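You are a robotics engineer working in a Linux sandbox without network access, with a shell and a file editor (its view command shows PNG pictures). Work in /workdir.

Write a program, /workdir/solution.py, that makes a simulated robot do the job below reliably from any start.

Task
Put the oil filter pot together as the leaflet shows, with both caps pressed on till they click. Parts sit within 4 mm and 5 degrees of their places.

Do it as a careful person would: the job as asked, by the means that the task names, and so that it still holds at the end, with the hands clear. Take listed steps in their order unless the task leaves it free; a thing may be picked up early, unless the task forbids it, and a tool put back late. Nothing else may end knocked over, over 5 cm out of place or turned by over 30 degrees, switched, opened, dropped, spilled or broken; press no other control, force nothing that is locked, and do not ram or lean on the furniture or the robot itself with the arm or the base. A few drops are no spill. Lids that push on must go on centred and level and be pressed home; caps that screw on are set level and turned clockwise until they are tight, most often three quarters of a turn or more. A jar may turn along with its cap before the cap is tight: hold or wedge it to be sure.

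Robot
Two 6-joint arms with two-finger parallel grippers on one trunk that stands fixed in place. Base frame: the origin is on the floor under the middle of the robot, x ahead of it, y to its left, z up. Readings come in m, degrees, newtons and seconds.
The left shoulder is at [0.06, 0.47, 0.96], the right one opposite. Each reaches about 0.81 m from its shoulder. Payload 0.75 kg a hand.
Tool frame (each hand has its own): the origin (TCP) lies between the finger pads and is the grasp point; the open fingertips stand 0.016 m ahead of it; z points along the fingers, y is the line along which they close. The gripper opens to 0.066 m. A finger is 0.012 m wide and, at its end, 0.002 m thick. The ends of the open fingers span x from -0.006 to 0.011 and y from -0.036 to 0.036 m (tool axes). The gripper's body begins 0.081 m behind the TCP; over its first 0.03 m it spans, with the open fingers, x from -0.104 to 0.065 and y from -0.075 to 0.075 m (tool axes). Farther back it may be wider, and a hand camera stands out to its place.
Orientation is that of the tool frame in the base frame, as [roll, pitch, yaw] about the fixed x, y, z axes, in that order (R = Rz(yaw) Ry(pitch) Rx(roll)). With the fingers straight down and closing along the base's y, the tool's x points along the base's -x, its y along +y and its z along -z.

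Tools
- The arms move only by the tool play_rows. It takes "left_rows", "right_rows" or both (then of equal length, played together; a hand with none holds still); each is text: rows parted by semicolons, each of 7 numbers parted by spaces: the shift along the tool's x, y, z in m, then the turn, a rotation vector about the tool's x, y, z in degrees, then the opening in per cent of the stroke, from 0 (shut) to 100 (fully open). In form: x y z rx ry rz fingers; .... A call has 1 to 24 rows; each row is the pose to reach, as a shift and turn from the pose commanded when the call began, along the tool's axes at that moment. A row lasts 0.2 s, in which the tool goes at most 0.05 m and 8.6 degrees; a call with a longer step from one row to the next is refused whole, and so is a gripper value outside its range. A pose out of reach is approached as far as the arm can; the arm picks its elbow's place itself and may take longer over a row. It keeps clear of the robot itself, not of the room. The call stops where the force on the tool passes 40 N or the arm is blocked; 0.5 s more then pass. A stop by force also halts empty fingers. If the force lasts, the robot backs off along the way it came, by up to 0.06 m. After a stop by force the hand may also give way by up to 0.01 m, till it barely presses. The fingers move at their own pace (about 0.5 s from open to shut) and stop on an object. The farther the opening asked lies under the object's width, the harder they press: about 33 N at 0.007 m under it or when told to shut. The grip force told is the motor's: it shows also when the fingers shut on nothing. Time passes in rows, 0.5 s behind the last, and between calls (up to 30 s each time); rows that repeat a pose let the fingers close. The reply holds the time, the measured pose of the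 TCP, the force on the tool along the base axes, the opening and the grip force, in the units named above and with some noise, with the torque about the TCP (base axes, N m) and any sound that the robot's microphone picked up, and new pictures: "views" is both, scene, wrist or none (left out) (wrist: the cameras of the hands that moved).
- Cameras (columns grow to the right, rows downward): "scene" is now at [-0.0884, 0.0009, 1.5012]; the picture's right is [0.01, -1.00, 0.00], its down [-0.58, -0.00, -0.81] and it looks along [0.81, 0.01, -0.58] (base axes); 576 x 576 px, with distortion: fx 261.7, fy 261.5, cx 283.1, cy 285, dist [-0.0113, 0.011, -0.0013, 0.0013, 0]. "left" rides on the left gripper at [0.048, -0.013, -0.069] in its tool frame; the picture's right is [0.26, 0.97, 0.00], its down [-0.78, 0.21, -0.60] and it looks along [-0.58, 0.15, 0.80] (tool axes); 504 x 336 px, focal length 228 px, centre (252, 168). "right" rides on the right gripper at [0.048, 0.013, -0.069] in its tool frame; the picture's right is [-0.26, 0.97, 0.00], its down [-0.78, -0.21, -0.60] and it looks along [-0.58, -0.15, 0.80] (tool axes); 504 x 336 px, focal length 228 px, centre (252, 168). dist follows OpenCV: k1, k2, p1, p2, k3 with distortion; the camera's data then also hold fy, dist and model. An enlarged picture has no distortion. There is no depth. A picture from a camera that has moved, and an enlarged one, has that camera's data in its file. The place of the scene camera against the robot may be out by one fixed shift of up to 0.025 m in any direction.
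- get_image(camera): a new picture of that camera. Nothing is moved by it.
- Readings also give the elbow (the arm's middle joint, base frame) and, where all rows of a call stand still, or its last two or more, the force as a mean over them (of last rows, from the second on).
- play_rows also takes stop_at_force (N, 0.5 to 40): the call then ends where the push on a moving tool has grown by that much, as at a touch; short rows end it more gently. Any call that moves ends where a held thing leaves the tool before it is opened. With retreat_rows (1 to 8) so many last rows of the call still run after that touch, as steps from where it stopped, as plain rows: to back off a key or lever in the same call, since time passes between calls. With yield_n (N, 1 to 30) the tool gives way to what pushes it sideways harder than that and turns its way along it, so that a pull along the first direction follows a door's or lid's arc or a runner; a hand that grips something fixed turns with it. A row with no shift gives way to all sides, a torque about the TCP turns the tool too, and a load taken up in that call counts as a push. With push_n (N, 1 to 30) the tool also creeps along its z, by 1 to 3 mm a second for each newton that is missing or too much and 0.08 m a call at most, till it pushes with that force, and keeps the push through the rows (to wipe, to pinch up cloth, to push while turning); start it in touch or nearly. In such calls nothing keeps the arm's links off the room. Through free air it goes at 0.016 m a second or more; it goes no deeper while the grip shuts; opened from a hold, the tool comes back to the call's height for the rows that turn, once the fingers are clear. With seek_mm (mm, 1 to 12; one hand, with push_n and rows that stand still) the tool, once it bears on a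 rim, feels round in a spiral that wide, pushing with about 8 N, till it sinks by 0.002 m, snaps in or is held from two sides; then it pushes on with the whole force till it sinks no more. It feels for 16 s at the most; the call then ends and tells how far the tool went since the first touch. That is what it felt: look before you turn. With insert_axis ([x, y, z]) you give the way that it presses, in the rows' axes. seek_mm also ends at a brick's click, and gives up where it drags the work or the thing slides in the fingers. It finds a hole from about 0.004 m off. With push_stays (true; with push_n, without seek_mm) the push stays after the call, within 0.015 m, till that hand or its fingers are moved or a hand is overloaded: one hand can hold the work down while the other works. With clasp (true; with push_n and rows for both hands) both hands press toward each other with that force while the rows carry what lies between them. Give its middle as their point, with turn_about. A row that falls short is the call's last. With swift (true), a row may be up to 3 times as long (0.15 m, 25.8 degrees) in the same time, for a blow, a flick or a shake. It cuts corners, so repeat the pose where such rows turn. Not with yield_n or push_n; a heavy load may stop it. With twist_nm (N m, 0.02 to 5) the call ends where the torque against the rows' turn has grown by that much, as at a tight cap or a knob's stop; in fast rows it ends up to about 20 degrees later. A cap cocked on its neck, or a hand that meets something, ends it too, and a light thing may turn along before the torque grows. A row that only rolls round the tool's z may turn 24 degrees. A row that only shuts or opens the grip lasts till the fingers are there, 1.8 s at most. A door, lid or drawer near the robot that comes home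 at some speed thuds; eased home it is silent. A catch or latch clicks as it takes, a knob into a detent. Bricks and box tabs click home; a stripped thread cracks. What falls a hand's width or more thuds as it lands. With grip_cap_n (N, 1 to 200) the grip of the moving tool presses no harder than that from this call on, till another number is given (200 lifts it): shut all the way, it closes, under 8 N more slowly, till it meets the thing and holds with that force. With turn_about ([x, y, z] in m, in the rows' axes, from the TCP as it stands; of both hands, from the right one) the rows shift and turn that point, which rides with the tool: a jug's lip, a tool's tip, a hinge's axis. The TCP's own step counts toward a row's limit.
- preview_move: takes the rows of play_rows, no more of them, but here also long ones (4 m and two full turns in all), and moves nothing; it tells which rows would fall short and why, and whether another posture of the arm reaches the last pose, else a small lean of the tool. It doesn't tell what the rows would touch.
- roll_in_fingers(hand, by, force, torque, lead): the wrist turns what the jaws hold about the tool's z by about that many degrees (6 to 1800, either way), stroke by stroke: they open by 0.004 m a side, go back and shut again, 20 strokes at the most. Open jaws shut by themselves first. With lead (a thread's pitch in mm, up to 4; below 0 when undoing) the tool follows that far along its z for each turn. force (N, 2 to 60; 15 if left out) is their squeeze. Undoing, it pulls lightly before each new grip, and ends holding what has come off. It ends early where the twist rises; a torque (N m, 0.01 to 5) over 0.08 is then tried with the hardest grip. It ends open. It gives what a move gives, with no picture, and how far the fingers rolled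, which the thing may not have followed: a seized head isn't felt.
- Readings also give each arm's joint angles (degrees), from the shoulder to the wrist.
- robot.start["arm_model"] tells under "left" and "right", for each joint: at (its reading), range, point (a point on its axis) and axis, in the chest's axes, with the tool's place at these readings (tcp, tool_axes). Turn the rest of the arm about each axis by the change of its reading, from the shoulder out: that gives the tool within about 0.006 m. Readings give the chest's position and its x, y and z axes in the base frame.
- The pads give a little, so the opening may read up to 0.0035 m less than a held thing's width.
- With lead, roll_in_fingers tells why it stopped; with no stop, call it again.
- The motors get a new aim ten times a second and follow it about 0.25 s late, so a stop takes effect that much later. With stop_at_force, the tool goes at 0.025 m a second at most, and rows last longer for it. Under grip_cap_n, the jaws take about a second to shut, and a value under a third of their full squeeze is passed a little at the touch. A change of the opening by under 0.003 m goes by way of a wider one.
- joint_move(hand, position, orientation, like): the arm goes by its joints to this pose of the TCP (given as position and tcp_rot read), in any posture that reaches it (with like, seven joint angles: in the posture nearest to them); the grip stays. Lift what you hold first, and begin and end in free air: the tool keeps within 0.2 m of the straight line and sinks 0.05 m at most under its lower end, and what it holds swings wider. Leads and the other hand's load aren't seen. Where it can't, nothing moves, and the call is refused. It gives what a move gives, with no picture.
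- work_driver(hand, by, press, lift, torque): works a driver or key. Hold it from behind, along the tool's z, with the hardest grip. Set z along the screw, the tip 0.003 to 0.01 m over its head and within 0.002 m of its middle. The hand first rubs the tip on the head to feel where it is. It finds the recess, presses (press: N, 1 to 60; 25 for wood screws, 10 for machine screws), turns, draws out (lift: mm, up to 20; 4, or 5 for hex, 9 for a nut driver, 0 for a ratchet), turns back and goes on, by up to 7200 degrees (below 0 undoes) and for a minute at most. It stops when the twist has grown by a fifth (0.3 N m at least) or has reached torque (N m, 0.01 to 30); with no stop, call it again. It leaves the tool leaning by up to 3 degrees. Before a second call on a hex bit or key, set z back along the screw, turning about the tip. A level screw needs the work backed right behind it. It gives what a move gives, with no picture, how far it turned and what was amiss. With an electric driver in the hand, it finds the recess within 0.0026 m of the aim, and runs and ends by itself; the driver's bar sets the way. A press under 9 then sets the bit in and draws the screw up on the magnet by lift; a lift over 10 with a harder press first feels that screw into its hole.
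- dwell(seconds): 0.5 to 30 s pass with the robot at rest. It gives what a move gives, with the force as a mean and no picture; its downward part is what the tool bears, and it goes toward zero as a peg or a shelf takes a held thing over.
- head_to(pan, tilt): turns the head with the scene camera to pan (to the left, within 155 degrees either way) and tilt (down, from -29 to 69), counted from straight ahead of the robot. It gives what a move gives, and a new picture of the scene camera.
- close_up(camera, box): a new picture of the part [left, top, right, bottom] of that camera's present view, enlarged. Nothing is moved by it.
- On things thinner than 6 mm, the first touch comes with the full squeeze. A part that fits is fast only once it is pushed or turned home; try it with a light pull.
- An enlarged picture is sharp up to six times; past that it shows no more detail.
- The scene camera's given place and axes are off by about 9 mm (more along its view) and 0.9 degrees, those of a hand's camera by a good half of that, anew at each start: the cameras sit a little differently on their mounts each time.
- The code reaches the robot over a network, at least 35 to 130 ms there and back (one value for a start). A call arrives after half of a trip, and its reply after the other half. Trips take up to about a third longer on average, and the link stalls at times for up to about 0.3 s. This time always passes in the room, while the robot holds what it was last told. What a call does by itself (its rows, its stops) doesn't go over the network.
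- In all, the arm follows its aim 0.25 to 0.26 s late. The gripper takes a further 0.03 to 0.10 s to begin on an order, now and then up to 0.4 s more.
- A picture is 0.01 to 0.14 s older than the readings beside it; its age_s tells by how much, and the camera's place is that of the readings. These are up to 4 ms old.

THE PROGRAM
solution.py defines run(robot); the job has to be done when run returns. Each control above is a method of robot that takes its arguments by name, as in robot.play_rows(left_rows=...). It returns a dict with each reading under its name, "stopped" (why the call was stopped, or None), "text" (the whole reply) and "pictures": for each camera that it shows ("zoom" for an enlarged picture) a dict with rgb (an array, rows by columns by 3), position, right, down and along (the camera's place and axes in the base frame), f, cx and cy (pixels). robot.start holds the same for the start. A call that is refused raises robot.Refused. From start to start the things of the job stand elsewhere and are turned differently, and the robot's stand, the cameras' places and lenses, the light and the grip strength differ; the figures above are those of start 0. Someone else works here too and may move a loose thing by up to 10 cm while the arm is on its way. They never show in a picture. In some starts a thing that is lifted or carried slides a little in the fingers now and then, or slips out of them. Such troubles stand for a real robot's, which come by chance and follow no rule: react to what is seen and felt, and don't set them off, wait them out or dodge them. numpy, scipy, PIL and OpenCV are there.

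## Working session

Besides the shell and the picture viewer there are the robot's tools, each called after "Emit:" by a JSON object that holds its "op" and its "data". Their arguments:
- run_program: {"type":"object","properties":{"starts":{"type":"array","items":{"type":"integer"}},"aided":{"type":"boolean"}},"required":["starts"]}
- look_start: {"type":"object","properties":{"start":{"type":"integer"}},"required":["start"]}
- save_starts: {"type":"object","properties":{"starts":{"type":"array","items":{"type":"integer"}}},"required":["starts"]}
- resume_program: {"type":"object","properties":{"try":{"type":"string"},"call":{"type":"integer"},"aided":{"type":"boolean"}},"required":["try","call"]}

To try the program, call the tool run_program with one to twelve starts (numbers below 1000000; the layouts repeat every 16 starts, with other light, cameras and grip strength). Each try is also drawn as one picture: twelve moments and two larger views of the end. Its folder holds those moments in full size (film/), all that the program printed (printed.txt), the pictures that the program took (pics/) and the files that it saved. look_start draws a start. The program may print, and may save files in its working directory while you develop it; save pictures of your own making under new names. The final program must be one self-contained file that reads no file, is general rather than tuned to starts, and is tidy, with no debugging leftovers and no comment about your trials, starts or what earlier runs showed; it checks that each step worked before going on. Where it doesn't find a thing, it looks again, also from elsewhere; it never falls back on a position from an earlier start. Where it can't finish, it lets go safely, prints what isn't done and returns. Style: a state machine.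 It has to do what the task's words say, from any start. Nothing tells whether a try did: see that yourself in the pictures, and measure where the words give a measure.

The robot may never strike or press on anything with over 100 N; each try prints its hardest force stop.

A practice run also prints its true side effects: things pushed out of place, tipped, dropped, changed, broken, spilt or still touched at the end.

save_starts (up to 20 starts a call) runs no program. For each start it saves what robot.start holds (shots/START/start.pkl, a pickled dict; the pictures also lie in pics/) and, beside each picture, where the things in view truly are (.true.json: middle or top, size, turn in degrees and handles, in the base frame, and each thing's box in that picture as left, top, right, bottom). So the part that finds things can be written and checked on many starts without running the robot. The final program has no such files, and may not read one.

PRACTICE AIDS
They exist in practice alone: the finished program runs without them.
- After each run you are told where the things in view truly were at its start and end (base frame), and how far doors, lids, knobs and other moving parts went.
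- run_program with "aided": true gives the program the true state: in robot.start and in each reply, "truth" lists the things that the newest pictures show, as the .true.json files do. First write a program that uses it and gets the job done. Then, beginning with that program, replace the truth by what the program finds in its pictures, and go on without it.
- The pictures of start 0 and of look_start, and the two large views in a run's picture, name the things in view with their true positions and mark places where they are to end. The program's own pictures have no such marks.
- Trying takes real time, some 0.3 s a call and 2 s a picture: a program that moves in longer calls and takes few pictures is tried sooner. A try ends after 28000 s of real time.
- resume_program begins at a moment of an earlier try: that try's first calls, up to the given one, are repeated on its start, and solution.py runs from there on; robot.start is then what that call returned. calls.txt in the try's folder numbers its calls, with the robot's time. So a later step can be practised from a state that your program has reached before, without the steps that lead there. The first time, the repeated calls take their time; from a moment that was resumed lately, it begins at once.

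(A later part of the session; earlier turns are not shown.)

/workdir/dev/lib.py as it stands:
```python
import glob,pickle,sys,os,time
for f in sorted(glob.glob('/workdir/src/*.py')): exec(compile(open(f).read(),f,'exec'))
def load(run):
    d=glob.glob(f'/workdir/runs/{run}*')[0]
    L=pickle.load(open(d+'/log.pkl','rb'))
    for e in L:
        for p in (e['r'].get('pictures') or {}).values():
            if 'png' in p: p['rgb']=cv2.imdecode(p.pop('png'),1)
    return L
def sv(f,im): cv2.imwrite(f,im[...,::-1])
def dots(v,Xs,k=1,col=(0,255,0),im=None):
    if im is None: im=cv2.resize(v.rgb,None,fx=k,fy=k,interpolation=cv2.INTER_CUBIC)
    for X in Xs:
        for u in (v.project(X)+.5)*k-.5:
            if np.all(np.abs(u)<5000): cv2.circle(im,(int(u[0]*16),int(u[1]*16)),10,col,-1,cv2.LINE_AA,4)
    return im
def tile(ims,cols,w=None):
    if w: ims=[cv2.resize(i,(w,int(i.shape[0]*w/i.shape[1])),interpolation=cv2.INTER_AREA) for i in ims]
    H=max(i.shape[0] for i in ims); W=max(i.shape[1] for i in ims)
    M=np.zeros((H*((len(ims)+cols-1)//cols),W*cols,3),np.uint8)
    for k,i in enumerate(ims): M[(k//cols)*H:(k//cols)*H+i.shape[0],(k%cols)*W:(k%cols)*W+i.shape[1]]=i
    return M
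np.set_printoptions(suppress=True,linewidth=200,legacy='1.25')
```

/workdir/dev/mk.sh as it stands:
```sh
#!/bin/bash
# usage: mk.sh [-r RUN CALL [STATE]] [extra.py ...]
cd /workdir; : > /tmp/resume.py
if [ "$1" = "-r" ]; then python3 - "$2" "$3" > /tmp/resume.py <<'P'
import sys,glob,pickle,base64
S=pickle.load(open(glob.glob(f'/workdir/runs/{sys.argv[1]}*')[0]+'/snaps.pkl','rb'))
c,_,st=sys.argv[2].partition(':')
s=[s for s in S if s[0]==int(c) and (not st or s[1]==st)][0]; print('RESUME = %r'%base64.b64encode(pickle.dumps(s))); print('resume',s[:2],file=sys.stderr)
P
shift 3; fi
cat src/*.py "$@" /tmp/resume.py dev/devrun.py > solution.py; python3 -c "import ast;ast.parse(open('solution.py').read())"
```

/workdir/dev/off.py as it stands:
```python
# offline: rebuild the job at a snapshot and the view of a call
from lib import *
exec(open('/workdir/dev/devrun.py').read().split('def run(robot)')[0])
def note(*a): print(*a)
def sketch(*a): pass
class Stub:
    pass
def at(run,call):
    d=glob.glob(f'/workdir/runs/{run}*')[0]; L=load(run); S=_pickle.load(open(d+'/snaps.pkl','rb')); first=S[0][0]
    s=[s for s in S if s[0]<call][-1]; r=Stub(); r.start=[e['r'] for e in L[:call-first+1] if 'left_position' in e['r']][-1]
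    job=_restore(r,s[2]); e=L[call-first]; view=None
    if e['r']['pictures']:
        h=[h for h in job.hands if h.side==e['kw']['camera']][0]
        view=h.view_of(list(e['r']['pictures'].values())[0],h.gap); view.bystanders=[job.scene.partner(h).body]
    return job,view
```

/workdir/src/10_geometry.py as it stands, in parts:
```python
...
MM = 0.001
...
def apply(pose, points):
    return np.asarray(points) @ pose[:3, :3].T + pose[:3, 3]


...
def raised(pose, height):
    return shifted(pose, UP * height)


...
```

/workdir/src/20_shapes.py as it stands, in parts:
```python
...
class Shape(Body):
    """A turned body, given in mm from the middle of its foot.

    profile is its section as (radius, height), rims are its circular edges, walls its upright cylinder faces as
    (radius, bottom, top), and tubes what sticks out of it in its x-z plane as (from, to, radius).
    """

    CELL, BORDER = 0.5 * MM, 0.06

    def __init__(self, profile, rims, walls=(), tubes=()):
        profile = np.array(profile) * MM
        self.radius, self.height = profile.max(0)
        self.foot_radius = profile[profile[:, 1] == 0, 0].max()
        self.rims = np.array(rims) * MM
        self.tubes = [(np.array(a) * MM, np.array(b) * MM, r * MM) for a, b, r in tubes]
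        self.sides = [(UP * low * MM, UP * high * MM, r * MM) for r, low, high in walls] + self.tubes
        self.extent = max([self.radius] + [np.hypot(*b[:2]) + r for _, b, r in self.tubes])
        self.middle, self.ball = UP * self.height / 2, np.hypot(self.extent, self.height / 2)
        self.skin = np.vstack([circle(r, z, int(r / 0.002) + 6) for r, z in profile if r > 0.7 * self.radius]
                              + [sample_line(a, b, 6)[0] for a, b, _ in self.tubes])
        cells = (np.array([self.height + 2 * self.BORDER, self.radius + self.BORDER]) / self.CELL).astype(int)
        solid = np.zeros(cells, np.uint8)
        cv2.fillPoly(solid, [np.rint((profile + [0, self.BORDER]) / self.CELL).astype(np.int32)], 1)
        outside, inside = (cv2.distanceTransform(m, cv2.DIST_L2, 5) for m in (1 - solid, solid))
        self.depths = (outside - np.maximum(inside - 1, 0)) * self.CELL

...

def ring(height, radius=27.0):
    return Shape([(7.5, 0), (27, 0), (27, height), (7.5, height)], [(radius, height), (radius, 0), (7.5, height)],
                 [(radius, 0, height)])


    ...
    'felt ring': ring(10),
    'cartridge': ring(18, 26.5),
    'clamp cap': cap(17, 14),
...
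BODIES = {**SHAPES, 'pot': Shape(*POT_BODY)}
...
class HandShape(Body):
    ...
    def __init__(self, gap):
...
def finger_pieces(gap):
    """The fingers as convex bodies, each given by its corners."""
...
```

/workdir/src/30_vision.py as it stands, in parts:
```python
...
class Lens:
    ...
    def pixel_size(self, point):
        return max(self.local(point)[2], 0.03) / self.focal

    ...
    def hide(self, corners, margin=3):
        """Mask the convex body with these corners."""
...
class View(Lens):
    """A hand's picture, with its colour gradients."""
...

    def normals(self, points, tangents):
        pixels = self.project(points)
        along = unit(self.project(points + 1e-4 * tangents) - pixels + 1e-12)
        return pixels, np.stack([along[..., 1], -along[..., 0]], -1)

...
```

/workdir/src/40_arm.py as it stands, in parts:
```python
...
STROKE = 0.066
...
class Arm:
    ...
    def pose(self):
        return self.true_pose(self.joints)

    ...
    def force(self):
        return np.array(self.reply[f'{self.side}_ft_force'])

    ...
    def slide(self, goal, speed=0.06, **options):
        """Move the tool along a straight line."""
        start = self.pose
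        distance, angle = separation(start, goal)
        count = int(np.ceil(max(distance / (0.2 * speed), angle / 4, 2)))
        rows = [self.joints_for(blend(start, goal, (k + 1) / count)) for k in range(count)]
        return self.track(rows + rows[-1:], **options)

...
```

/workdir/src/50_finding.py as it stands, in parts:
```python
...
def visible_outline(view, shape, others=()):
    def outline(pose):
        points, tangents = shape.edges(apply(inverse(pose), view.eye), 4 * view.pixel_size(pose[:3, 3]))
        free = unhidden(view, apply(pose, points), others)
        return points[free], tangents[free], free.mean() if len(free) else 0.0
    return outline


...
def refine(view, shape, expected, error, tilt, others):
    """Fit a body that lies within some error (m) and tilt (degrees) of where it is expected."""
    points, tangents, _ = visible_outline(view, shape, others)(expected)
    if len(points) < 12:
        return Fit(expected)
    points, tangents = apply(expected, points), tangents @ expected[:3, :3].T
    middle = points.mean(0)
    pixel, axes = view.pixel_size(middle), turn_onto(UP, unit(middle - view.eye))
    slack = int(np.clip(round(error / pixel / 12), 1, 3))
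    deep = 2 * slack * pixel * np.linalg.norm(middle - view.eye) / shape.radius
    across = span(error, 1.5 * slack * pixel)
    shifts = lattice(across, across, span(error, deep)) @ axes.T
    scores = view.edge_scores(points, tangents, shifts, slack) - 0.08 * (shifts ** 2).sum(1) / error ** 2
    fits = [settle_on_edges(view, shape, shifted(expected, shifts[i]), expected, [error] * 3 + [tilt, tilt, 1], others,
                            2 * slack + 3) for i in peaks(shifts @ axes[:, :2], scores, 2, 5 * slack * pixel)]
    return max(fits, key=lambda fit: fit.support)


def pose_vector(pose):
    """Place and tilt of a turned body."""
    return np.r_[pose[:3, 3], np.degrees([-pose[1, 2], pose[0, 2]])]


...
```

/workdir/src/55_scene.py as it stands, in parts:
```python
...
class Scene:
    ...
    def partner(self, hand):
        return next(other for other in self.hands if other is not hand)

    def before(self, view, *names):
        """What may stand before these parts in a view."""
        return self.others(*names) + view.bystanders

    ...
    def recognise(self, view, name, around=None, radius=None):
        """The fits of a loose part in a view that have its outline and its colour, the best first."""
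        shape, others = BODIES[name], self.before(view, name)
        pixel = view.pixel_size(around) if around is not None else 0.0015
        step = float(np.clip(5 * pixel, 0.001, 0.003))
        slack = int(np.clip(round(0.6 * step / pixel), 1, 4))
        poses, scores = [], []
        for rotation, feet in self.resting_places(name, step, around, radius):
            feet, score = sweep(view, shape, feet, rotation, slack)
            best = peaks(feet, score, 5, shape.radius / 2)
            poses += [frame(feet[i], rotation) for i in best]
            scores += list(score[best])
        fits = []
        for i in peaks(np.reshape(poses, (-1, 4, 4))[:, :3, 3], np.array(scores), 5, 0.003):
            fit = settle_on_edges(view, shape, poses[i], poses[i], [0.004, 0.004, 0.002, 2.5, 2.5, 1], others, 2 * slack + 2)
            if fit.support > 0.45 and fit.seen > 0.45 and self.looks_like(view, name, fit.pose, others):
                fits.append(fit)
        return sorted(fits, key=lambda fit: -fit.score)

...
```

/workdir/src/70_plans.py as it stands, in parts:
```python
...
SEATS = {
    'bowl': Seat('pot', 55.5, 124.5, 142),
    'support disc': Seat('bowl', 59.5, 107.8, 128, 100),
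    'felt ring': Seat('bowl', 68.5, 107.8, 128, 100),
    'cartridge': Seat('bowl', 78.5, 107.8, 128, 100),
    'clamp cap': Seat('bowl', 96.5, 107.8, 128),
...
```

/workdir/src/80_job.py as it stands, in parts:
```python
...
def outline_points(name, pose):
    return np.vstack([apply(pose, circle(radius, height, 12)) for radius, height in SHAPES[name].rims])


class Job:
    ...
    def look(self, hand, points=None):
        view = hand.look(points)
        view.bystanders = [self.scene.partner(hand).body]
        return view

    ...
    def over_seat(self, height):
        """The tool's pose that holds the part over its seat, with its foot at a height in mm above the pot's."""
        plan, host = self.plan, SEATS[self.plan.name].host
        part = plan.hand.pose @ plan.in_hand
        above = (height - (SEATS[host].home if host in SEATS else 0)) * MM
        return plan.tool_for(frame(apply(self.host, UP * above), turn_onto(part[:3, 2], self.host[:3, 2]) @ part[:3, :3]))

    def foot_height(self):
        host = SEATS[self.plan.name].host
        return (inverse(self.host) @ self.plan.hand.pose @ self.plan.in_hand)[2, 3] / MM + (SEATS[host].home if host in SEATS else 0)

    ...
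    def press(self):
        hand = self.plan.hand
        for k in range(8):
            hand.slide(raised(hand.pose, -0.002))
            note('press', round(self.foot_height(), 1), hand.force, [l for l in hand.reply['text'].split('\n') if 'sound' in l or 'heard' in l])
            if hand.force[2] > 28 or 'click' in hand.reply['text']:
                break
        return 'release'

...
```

```bash
cd /workdir && ls runs runs/014_start11 runs/013_start11 && cat runs/013_start11/notes.txt | cut -c1-220 && echo ---- && cat runs/014_start11/notes.txt | cut -c1-220 && tail -15 runs/014_start11/calls.txt | cut -c1-200; cat dev/cover.py dev/top.py
```

```text
runs:
002_start1
003_start0
004_start11
005_start3
006_start11
007_start0
008_start0
008_start10
008_start13
008_start9
009_start11
010_start14
011_start14
011_start3
012_start3
013_start11
014_start11

runs/013_start11:
calls.txt
film
film.png
log.pkl
notes.txt
pics
printed.txt
sketches.pkl
snaps.pkl
solution.py

runs/014_start11:
calls.txt
film
film.png
log.pkl
notes.txt
pics
printed.txt
sketches.pkl
snaps.pkl
solution.py
0 == prepare 0s cpu 1
3 fingers True True
6 fingers True True
6 == survey 22s cpu 1
25 missing []
25 support disc True
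25 felt ring True
25 cartridge True
25 clamp cap True
25 spout cap True
25 {'strainer': [390.0, -105.0, 926.0], 'pot': [407.0, 111.0, 926.0], 'lid': [387.0, -277.0, 926.0], 'bowl': [345.0, 522.0, 926.0], 'support disc': [436.0, 289.0, 925.0], 'felt ring': [446.0, 374.0, 925.0], 'cartridge': 
25 == choose 123s cpu 35
25 PLAN bowl left True 0.9
25 == approach 128s cpu 40
25 travel left 1 10
27 seen [(0.87, 0.75, array([-0.7,  0.4, -0.1, -0.3, -0.1]))]
27 refined 0.87 [-0.7  0.3 -0.1 -0.3 -0.1]
27 == grasp 173s cpu 41
31 down None [-0.4  1.  -1. ] [0.5 0.2 2.5]
32 gap 0.0111 [-0.5  1.  -1.6]
33 lifted 0.0111 None
33 == carry 191s cpu 41
33 observer 20 0.2 [ 0.03  0.24 -0.08]
33 travel right 1 11
34 travel left 2 3
36 == align 219s cpu 41
37    left bowl sup 0.85 seen 0.28 [-0.2  0.2 -0.   0.1  0.6]
37    left pot sup 0.00 seen 0.00 [0. 0. 0. 0. 0.]
38    right bowl sup 0.76 seen 0.81 [ 1.   0.3  2.9 -0.4  0.3]
38    right pot sup 0.60 seen 0.56 [ 1.1 -0.9  1.5  0.1  0.4]
38 align [ 0.7  1.3 -1.7] 1.2
42    left bowl sup 0.88 seen 0.28 [ 0.3 -0.2  0.3  0.   0.1]
42    left pot sup 0.00 seen 0.00 [0. 0. 0. 0. 0.]
43    right bowl sup 0.80 seen 0.81 [ 1.6 -0.9  3.9  0.  -0.1]
43    right pot sup 0.61 seen 0.55 [ 1.4 -1.4  3.2 -0.  -0.3]
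43 align [-0.4 -0.3  0.1] 0.6
43 == insert 241s cpu 43
44 off [ 2.5 -1.2  1.4]
45 inserted None 55.1 50.5 [ 3.8 -4.5  1. ] None [0.2 1.  4.5]
45 == release 259s cpu 43
50 == choose 272s cpu 43
50 PLAN support disc left True 4.3
50 == approach 276s cpu 48
50 travel left 3 4
54 seen []
54 Traceback (most recent call last):
  File "solution.py", line 1602, in run
    state = getattr(job, state)()
  File "solution.py", line 1453, in approach
    fit = refine(view, BODIES[name], fits[0].pose, 0.004, 1.5, scene.before(view, name))
                                     ~~~~^^^
IndexError: list index out of range

----
50 == choose 0s cpu 1
50 PLAN support disc left True 3.6
50 == approach 1s cpu 1
50 travel left 2 7
53 seen [(0.75, 1.0, array([-2.2,  1.9,  0.1,  1.1,  1.9]))]
53 refined 0.75 [-2.2  1.9  0.1  1.1  1.9]
53 == grasp 11s cpu 2
57 down None [-0.1 -0.7 -1. ] [-0.4  0.   2.5]
58 gap 0.0529 [ 0.1 -0.7 -1.3]
59 lifted 0.0529 None
59 == carry 22s cpu 2
59 observer 44 0.25 [ 0.17  0.14 -0.17]
59 travel right 1 21
60 travel left 2 -3
61 == align 36s cpu 3
62    left support disc sup 0.82 seen 0.84 [-0.1  0.3 -0.  -0.2  0.1]
62    left bowl sup 0.93 seen 0.47 [ 1.3 -1.6 -1.7 -0.   0.4]
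63    right support disc sup 0.86 seen 0.56 [-2.2  2.8  4.6  0.3  0.2]
63    right bowl sup 0.82 seen 0.77 [1.6 2.4 1.1 0.1 0.1]
63 align [ -2.3  -1.1 -12. ] 0.8
65    left support disc sup 0.85 seen 0.84 [-0.1 -0.  -0.5 -0.2  0. ]
65    left bowl sup 0.91 seen 0.43 [-0.3  0.1 -0.4 -0.   0.1]
66    right support disc sup 0.87 seen 0.52 [ 2.   4.6  1.8  0.7 -0.7]
66    right bowl sup 0.81 seen 0.64 [ 0.2  3.9  2.9  0.1 -0.1]
66 align [-0.8  0.1 -0.2] 0.6
66 == insert 52s cpu 5
67 off [ 0.2 -0.7  0.8]
68 inserted None 82.7 83.50000000000001 [ 6.5 -6.5  1.8] None [ 0.3  1.5 -0.8]
68 == release 65s cpu 5
73 == choose 76s cpu 6
73 PLAN felt ring left True 3.2
73 == approach 77s cpu 6
73 travel left 2 -7
76 seen [(0.82, 1.0, array([-0.8,  1.2,  0.3, -0.4, -1.4]))]
76 refined 0.82 [-0.8  1.2  0.3 -0.4 -1.4]
76 == grasp 93s cpu 7
81 down None [-0.4  0.7 -0.4] [0.  0.7 0.8]
82 gap 0.0529 [-0.1 -0.3 -0.9]
83 lifted 0.0529 None
83 == carry 113s cpu 7
83 observer 44 0.32 [ 0.18  0.13 -0.17]
83 travel left 2 -5
85 == align 127s cpu 8
86    left felt ring sup 0.80 seen 0.83 [-0.  -0.1 -0.  -0.3  0.4]
86    left bowl sup 0.93 seen 0.48 [ 1.4 -1.5 -1.8 -0.1  0.4]
87    right felt ring sup 0.82 seen 0.59 [-2.7  1.1  5.7 -0.1  0.3]
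87    right bowl sup 0.81 seen 0.74 [2.  2.1 1.2 0.1 0.1]
87 align [  2.2   0.3 -11. ] 0.9
90    left felt ring sup 0.80 seen 0.83 [-0.4 -0.   0.1 -0.  -0.1]
90    left bowl sup 0.93 seen 0.44 [-0.5 -0.   0.  -0.   0. ]
91    right felt ring sup 0.79 seen 0.57 [-0.5  2.4  4.2  0.4 -0.7]
91    right bowl sup 0.79 seen 0.63 [ 0.4  3.4  3.3  0.1 -0.2]
91 align [-0.3  0.3  0.9] 0.2
91 == insert 145s cpu 10
92 off [-0.  -0.3  1.2]
93 inserted None 83.6 83.50000000000001 [ 6.5 -6.3  2.5] None [-0.9  0.4  0.1]
93 == release 154s cpu 10
98 == choose 165s cpu 10
98 PLAN cartridge left True 2.9
98 == approach 165s cpu 11
98 travel left 2 -7
101 seen []
101 Traceback (most recent call last):
  File "solution.py", line 1635, in run
    state = getattr(job, state)()
  File "solution.py", line 1485, in approach
    fit = refine(view, BODIES[name], fits[0].pose, 0.004, 1.5, scene.before(view, name))
                                     ~~~~^^^
IndexError: list index out of range

87 171.5 s close_up
88 173.4 s play_rows
89 174.6 s play_rows
90 174.7 s close_up
91 175.2 s close_up
92 177.1 s play_rows
93 179.5 s play_rows
94 180.7 s play_rows
95 182.2 s play_rows
96 183.0 s play_rows
97 183.1 s close_up
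98 183.2 s close_up
99 190.0 s play_rows
100 195.4 s play_rows
101 195.4 s close_up
from lib import *
import json
NAMES={'pot':'oil filter pot','bowl':'filter bowl','support disc':'support disc','felt ring':'felt filter ring','cartridge':'charcoal cartridge','clamp cap':'clamp cap','strainer':'mesh strainer','lid':'oil pot lid','spout cap':'spout cap','board':'oil pot board'}
def truth_poses(T):
    out={}
    for n,t in NAMES.items():
        if t not in T: continue
        t=T[t]; c=np.array(t['centre'])
        if n=='board': out[n]=frame([*c[:2],BOARD_Z],about_z(t['yaw']+90)); continue
        R=np.eye(3)
        if n=='pot': R=about_z(t['yaw']+180); c=c+R[:,0]*.0023
        if t['tilt']:
            bx=T['oil pot board']['centre'][0] if 'oil pot board' in T else T['oil filter pot']['centre'][0]
            R=about_y(t['tilt']*np.sign(c[0]-bx)); out[n]=frame(c-R[:,2]*SHAPES[n].height/2,R)
        else: out[n]=frame([*c[:2],t['foot_top_z'][0]],R)
    return out
def layout(k):
    T={}
    for f in glob.glob(f'/workdir/shots/{k}/pics/*.true.json'):
        for t in json.load(open(f))['things']: T[t['name']]=t
    if k==7: T['oil pot board']=dict(centre=[.495,.0,.92],yaw=-90)
    return truth_poses(T)
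if __name__=='__main__':
    class Rb: start=load('008_start9')[0]['r']
    LY=[layout(k) for k in range(16)]; rng=np.random.default_rng(0)
    for side,names,count in (('left',('pot','bowl'),5),('right',('pot','strainer','lid'),4)):
        h=Hand(Rb,side); pic=Rb.start['pictures'][side]; v=h.view_of(pic,STROKE)
        cands=[]
        while len(cands)<260:
            p=np.array([rng.uniform(.28,.58),rng.uniform(.05,.65) if side=='left' else rng.uniform(-.3,.0),rng.uniform(1.14,1.22)]).round(2); az=int(rng.integers(-18,18)*10); le=int(rng.integers(-5,7)*5)
            P=frame(p,tool_rotation(az,le)); j=h.joints_for(P)
            if h.leeway(P)>8 and abs(j[5])<150 and (side=='left' or p[1]>-.24 or p[2]>1.2): cands.append((*p,az,le))
        cells=[];big=[]
        for c in cands:
            v.pose=frame(c[:3],tool_rotation(*c[3:]))@h.mount; a=[];b=[]
            for Ly in LY:
                B=Ly['board']; g=apply(B,lattice(span(.13,.043),np.arange(-.08,.46,.045),[.005])); g=g[(g[:,1]>.04)&(np.linalg.norm((g-Ly['pot'][:3,3])[:,:2],axis=1)>.1)&(np.linalg.norm((g-Ly['bowl'][:3,3])[:,:2],axis=1)>.11)]
                if side=='left':
                    ok=unhidden(v,g,[(SHAPES[n],Ly[n]) for n in('pot','bowl')])&(np.linalg.norm(g-v.eye,axis=1)<.45)
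                    for d in ((.02,0,0),(-.02,0,0),(0,.02,0),(0,-.02,0)): ok&=v.shows(v.project(g+d))
                    a.append(ok)
                for n in names:
                    S=SHAPES[n]; X=apply(Ly[n],circle(*S.rims[0],16)); b.append(v.shows(v.project(X)).mean()>.7 and np.linalg.norm(X.mean(0)-v.eye)<.45)
            cells.append(np.concatenate(a) if a else np.zeros(1)); big.append(b)
        cells=np.array(cells,float);big=np.array(big,float)
        def val(s): c=cells[s].sum(0);b=big[s].sum(0); return (1-.2**c).mean()*2+(1-.45**b).mean()
        best=None
        for t in range(6):
            s=list(rng.integers(0,len(cands),count))
            for it in range(3):
                for i in range(count): s[i]=max(range(len(cands)),key=lambda j:val(s[:i]+[j]+s[i+1:])-(j in s[:i]+s[i+1:]))
            if best is None or val(s)>val(best): best=s
        print(side,val(best),(cells[best].sum(0)>0).mean(),(cells[best].sum(0)>1).mean(),[np.bincount(b.astype(int)) for b in big[best].sum(0).reshape(16,-1).T])
        for i in best: print('  ',cands[i],h.joints_for(frame(cands[i][:3],tool_rotation(*cands[i][3:]))).round(),big[i].reshape(16,-1).mean(0).round(1))
from cover import *
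COL={'pot':(220,0,0),'bowl':(150,150,160),'support disc':(90,120,200),'felt ring':(255,255,255),'cartridge':(20,20,20),'clamp cap':(255,140,0),'strainer':(0,160,160),'lid':(255,90,90),'spout cap':(160,0,160)}
def draw(Ly,title='',S=470):
    im=np.full((int(.5*S),int(1.25*S),3),100,np.uint8)
    px=lambda p:(int((.68-p[1])*S),int((.75-p[0])*S))
    cv2.fillPoly(im,[np.array([px(p) for p in apply(Ly['board'],[(.1,.47,0),(.1,-.47,0),(-.1,-.47,0),(-.1,.47,0)])])],(190,160,120))
    for y in(.47,-.47):
        for r in(.58,.68): cv2.circle(im,px((.06,y)),int(r*S),(0,255,0) if r<.6 else (255,255,0),1)
    for n,P in Ly.items():
        if n=='board': continue
        cv2.circle(im,px(P[:3,3]),int(SHAPES[n].radius*S),COL[n],-1)
        if n=='pot':
            cv2.line(im,px(P[:3,3]),px(apply(P,[.112,0,0])),COL[n],6); cv2.line(im,px(apply(P,[-.066,0,0])),px(apply(P,[-.115,0,0])),(0,0,0),6)
        t=angle_between(P[:3,2],UP)
        if t>3: cv2.putText(im,'%d'%t,px(P[:3,3]),0,.4,(0,255,0),1)
    cv2.putText(im,title,(4,16),0,.55,(255,255,0),1)
    return im
if __name__=='__main__':
    sv('/tmp/a.png',tile([draw(layout(k),'L%d bx %.3f n%d'%(k,layout(k)['board'][0,3],len(layout(k)))) for k in range(16)],3))
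```

```bash
cd /workdir/dev && python3 top.py && cp /tmp/a.png /tmp/layouts.png && nproc && free -g | head -2; ls ../runs/014_start11/film; cat ../runs/014_start11/printed.txt | head -20
```

```text
2
               total        used        free      shared  buff/cache   available
Mem:               3           0           3           0           0           3
00_0s.png
01_15s.png
02_30s.png
03_73s.png
04_85s.png
05_97s.png
06_117s.png
07_131s.png
08_146s.png
09_162s.png
10_181s.png
11_195s.png
Traceback (most recent call last):
  File "solution.py", line 1635, in run
    state = getattr(job, state)()
  File "solution.py", line 1485, in approach
    fit = refine(view, BODIES[name], fits[0].pose, 0.004, 1.5, scene.before(view, name))
                                     ~~~~^^^
IndexError: list index out of range
```

View /tmp/layouts.png

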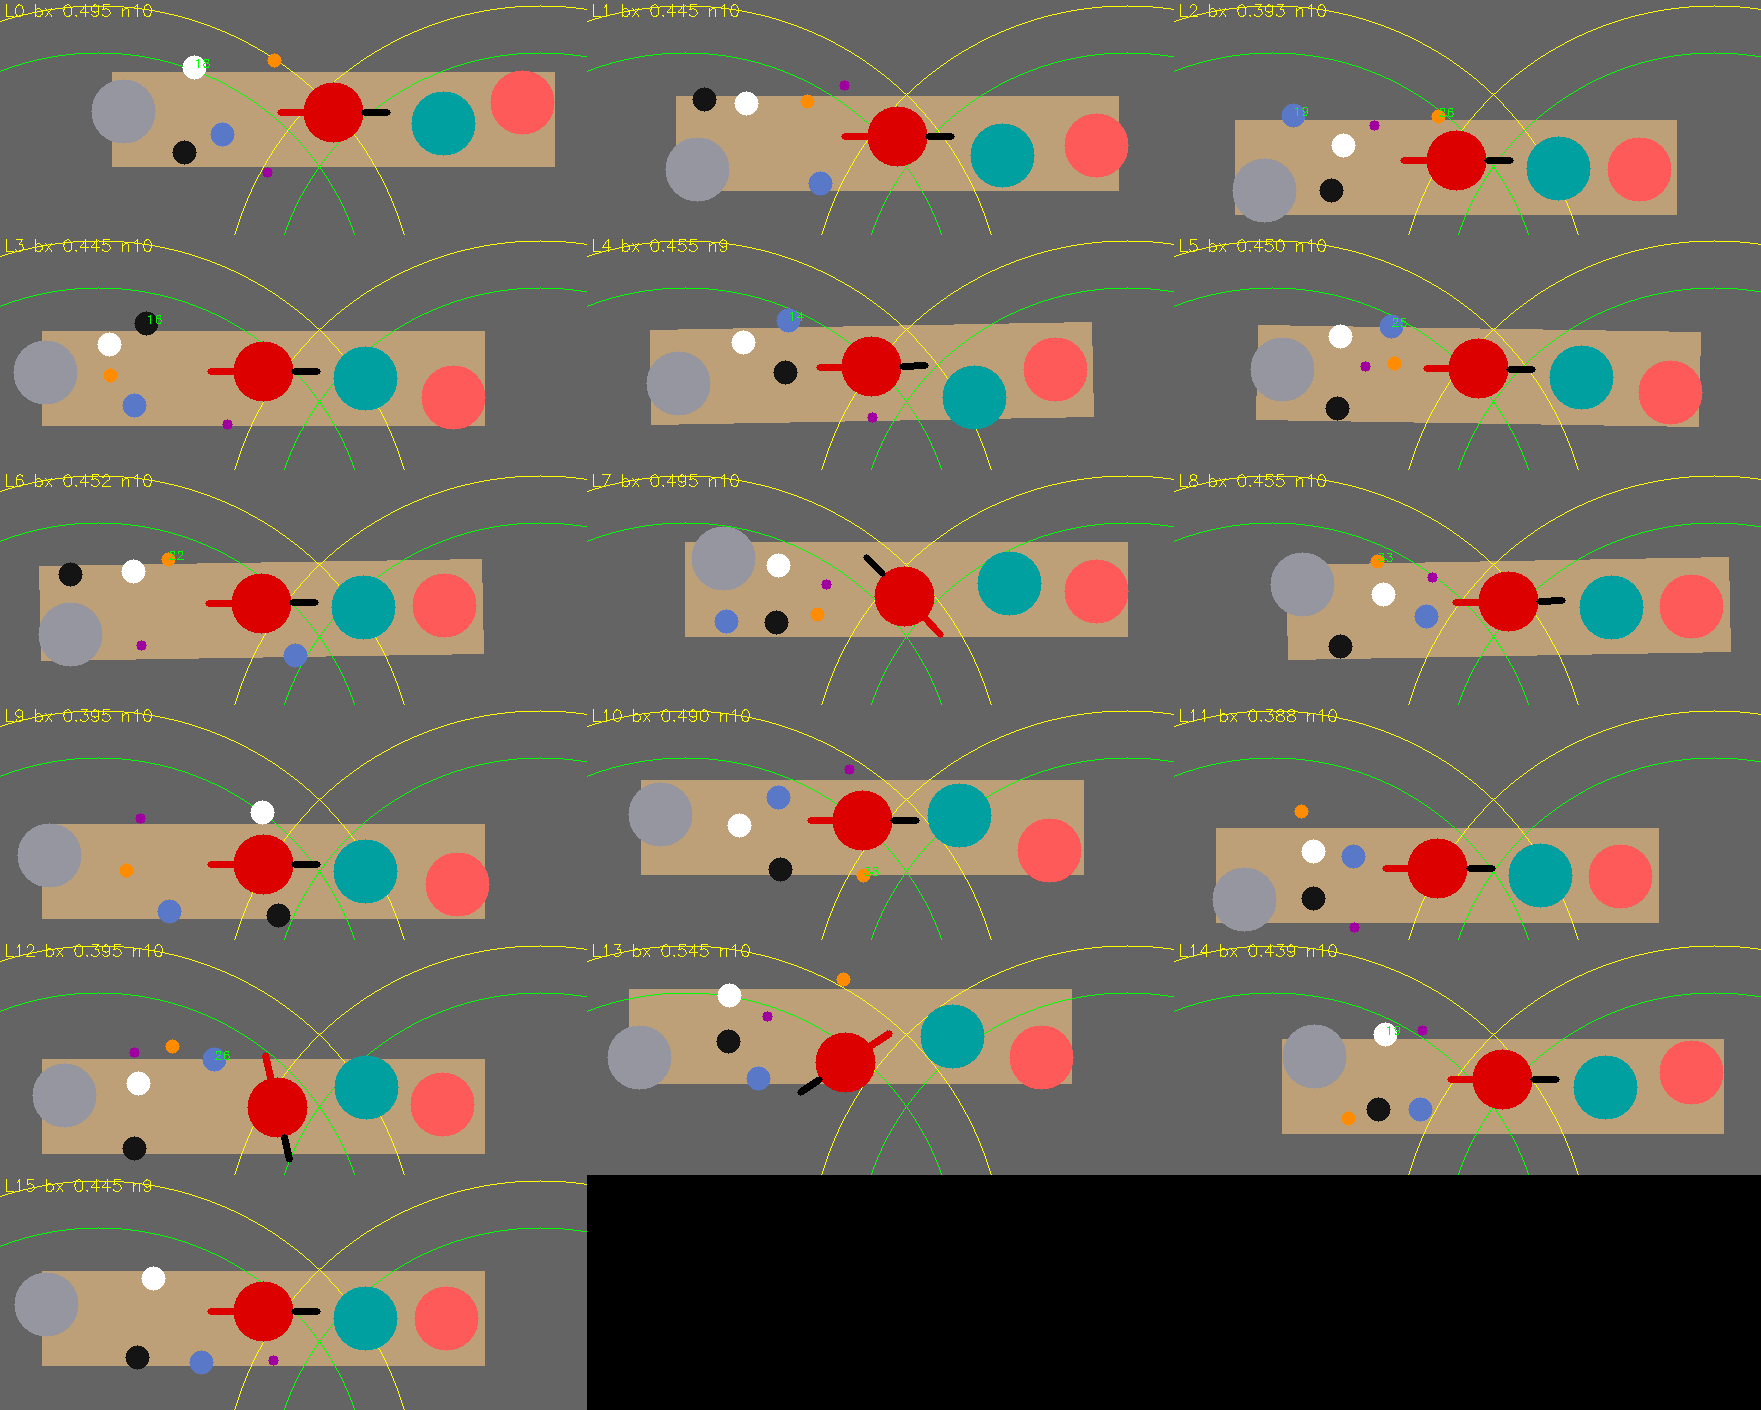

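```bash
cd /workdir/dev && cat > c1.py <<'E'
from off import *
job,view=at('014',101); S=job.scene; name='cartridge'; pose=S.poses[name]
print(view.focal, view.pixel_size(pose[:3,3]), view.grain)
ims=[]
for f in (1,.7,.5,.35):
    pic=dict(rgb=cv2.resize(view.rgb,None,fx=f,fy=f,interpolation=cv2.INTER_AREA),f=view.focal*f,cx=(view.centre[0]+.5)*f,cy=(view.centre[1]+.5)*f)
    v=View(pic,view.pose,view.hand,view.joints)
    for piece in finger_pieces(STROKE): v.hide(apply(v.tool,piece))
    fit=refine(v,BODIES[name],pose,.006,2,S.before(v,name))
    print(f,v.pixel_size(pose[:3,3]),v.grain,fit.support,fit.seen,((pose_vector(fit.pose)-pose_vector(pose))*[1e3,1e3,1e3,1,1]).round(1))
    p=visible_outline(v,BODIES[name],[])(fit.pose)[0]
    ims.append(dots(v,[apply(fit.pose,p)],k=2/f))
sv('/tmp/a.png',tile(ims[::2],2))
E
python3 c1.py
```

```text
424.7 0.00032232529053955323 0.0029971853364259005
1 0.00032232529053955323 0.0029971853364259005 0.407522943834643 1.0 [-1.   2.4  1.9  1.1 -1.5]
0.7 0.00046046470077079036 0.0028710265178233385 0.5546809550087279 1.0 [-1.6  2.5  1.4  1.9 -0.3]
0.5 0.0006446505810791065 0.0031670844182372093 0.672801174261573 1.0 [-1.6  2.4  1.5  1.5  0.7]
0.35 0.0009209294015415807 0.0038339062593877316 0.8133498866242748 1.0 [-1.7  2.5  1.3  1.5  1. ]
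```

View /tmp/a.png

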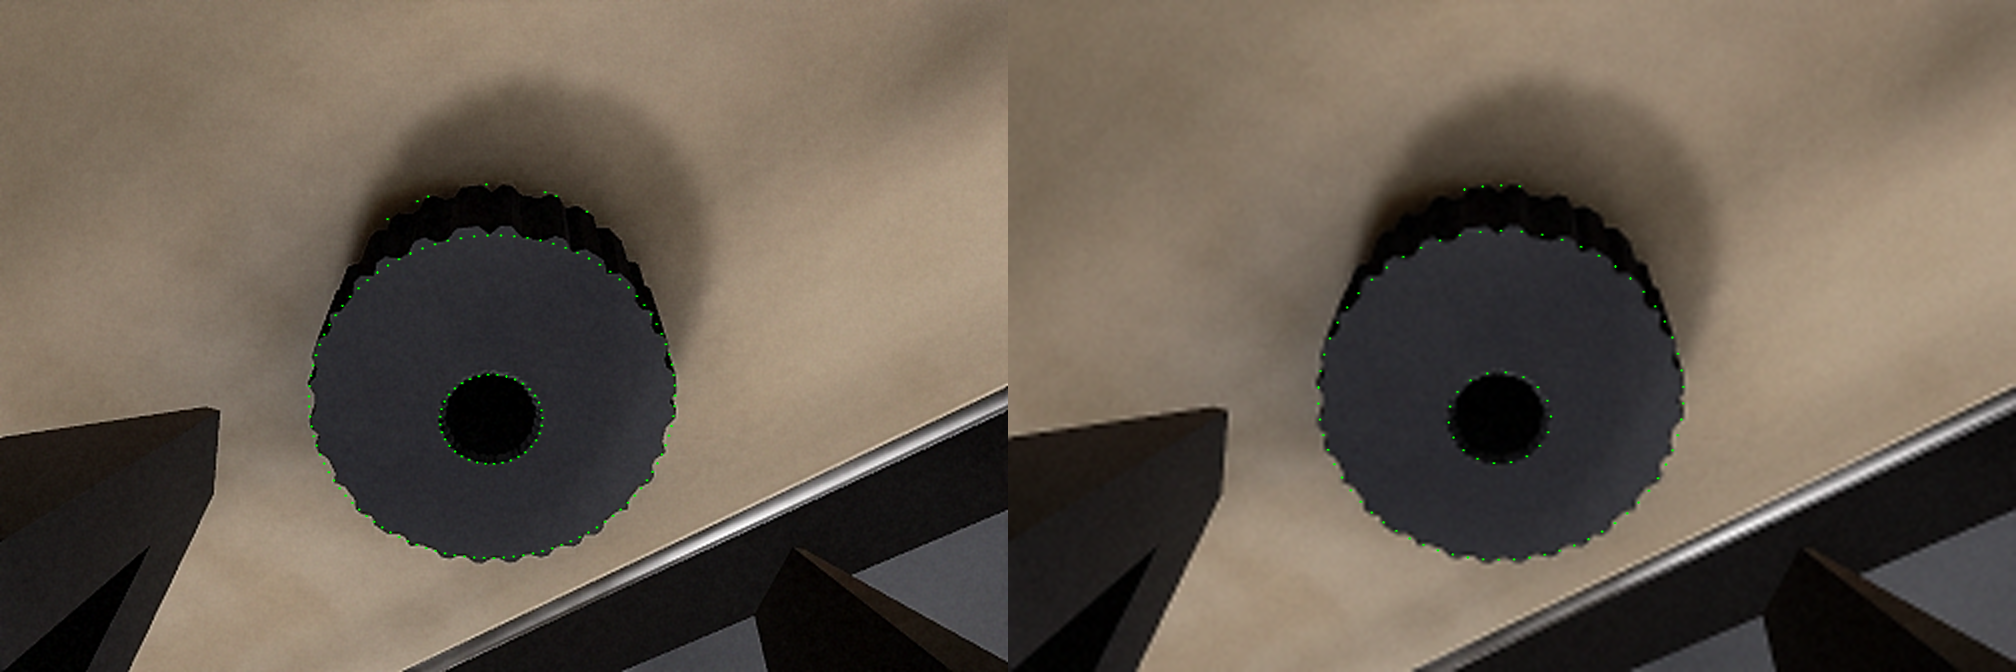

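```bash
cd /workdir && python3 - <<'E'
import re
def sub(f,a,b):
    s=open(f).read(); assert a in s,(f,a); open(f,'w').write(s.replace(a,b,1))
sub('src/30_vision.py','''    def normals(self, points, tangents):''','''    def coarse(self, point, pixel):
        """The view with no finer pixels than this at a point."""
        share = self.pixel_size(point) / max(pixel, 1e-9)
        if share > 0.9:
            return self
        rgb = cv2.resize(self.rgb, None, fx=share, fy=share, interpolation=cv2.INTER_AREA)
        cx, cy = (self.centre + 0.5) * share
        view = View(dict(rgb=rgb, f=self.focal * share, cx=cx, cy=cy), self.pose, self.hand, self.joints)
        view.hidden = cv2.resize(self.hidden, rgb.shape[1::-1], interpolation=cv2.INTER_NEAREST)
        view.bystanders = self.bystanders
        return view

    def normals(self, points, tangents):''')
sub('src/20_shapes.py','''and tubes what sticks out of it in its x-z plane as (from, to, radius).
''','''tubes what sticks out of it in its x-z plane as (from, to, radius), and ripple
    the depth of the flutes round it.
''')
sub('src/20_shapes.py','def __init__(self, profile, rims, walls=(), tubes=()):\n        profile = np.array(profile) * MM','def __init__(self, profile, rims, walls=(), tubes=(), ripple=0):\n        profile, self.ripple = np.array(profile) * MM, ripple * MM')
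sub('src/20_shapes.py','''def ring(height, radius=27.0):
    return Shape([(7.5, 0), (27, 0), (27, height), (7.5, height)], [(radius, height), (radius, 0), (7.5, height)],
                 [(radius, 0, height)])''','''def ring(height, ripple=0):
    radius = 27 - ripple / 2
    return Shape([(7.5, 0), (27, 0), (27, height), (7.5, height)], [(radius, height), (radius, 0), (7.5, height)],
                 [(radius, 0, height)], ripple=ripple)''')
sub('src/20_shapes.py',"ring(18, 26.5)","ring(18, 0.85)")
sub('src/50_finding.py','''    points, tangents, _ = visible_outline(view, shape, others)(expected)
    if len(points) < 12:''','''    view = view.coarse(expected[:3, 3], shape.ripple)
    points, tangents, _ = visible_outline(view, shape, others)(expected)
    if len(points) < 12:''')
sub('src/55_scene.py','''        pixel = view.pixel_size(around) if around is not None else 0.0015
''','''        view = view if around is None else view.coarse(around, shape.ripple)
        pixel = 0.0015 if around is None else view.pixel_size(around)
''')
sub('src/80_job.py','''        for k in range(8):
            hand.slide(raised(hand.pose, -0.002))
            note('press', round(self.foot_height(), 1), hand.force, [l for l in hand.reply['text'].split('\\n') if 'sound' in l or 'heard' in l])
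            if hand.force[2] > 28 or 'click' in hand.reply['text']:
                break''','''        note(hand.reply['text'], list(hand.reply))
        for k in range(8):
            if hand.force[2] > 30 or 'click' in hand.reply['text']:
                break
            hand.slide(raised(hand.pose, -0.002))
            note('press', round(self.foot_height(), 1), hand.force, hand.gap, ((hand.pose - self.over_seat(SEATS[self.plan.name].home))[:3, 3] * 1000).round(1))
            if k % 2:
                self.look(self.scene.partner(hand), outline_points(self.plan.name, hand.pose @ self.plan.in_hand))
        note(hand.reply['text'], list(hand.reply))''')
E
dev/mk.sh -r 014 98:choose
```

```text
resume (98, 'choose')
```

Emit:
{"op": "resume_program", "data": {"try": "014_start11", "call": 98}}

```text
start 11: the program ran to its end; ended at 429 s after 173 calls; force stops 0; side effects: oil stopper on the floor; picture: runs/015_start11/film.png
truly, at the start (base frame, m): oil filter pot middle [0.403, 0.116, 0.988], turned -90.0 degrees; filter bowl middle [0.337, 0.531, 0.962], turned -3.0 degrees; support disc middle [0.428, 0.299, 0.93], turned 149.0 degrees; felt filter ring middle [0.438, 0.384, 0.931], turned -90.0 degrees; charcoal cartridge middle [0.338, 0.384, 0.935], turned -90.0 degrees; mesh strainer middle [0.387, -0.099, 0.941], turned -90.0 degrees; oil pot lid middle [0.386, -0.271, 0.951], turned -90.0 degrees; clamp cap middle [0.523, 0.408, 0.921], turned -98.0 degrees; spout cap middle [0.276, 0.296, 0.923], turned 2.0 degrees; oil pot leaflet middle [0.41, -0.628, 1.047], turned -87.0 degrees; oil pot board middle [0.388, 0.119, 0.92], turned -90.0 degrees; sheet of paper towel middle [0.605, -0.46, 0.914], its own corners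 [[0.53, -0.32, 0.914], [0.53, -0.6, 0.914], [0.68, -0.6, 0.914], [0.68, -0.32, 0.915]], 100% lying open; tongs middle [0.6, 0.245, 0.929], turned -86.0 degrees; deep fryer heat dial middle [0.698, -0.565, 1.004], turned to 270.0 degrees (shut 270.0, open 0.0); corner drawer middle [0.477, -0.609, 0.772], slid to 0.0 (shut 0.0, open 0.38)
truly, at the end (base frame, m): oil filter pot middle [0.403, 0.116, 0.988], turned -90.0 degrees; filter bowl middle [0.404, 0.118, 1.018], turned 155.0 degrees; support disc middle [0.404, 0.118, 0.99], turned 118.0 degrees; felt filter ring middle [0.403, 0.118, 1.0], turned 179.0 degrees; mesh strainer middle [0.387, -0.099, 0.941], turned -90.0 degrees; oil pot lid middle [0.397, 0.112, 1.077], turned -32.0 degrees; oil pot leaflet middle [0.41, -0.628, 1.047], turned -87.0 degrees
truly, parts that move: deep fryer heat dial turns from 270 (shut) to 0 (open) degrees: 270 at the start, 270 to 270 on the way, 270 at the end; corner drawer slides from 0 (shut) to 380 (open) mm: 0 at the start, 0 to 0 on the way, 0 at the end; middle drawer slides from 0 (shut) to 380 (open) mm: 0 at the start, 0 to 0 on the way, 0 at the end; utensil drawer slides from 0 (shut) to 380 (open) mm: 0 at the start, 0 to 0 on the way, 0 at the end
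```

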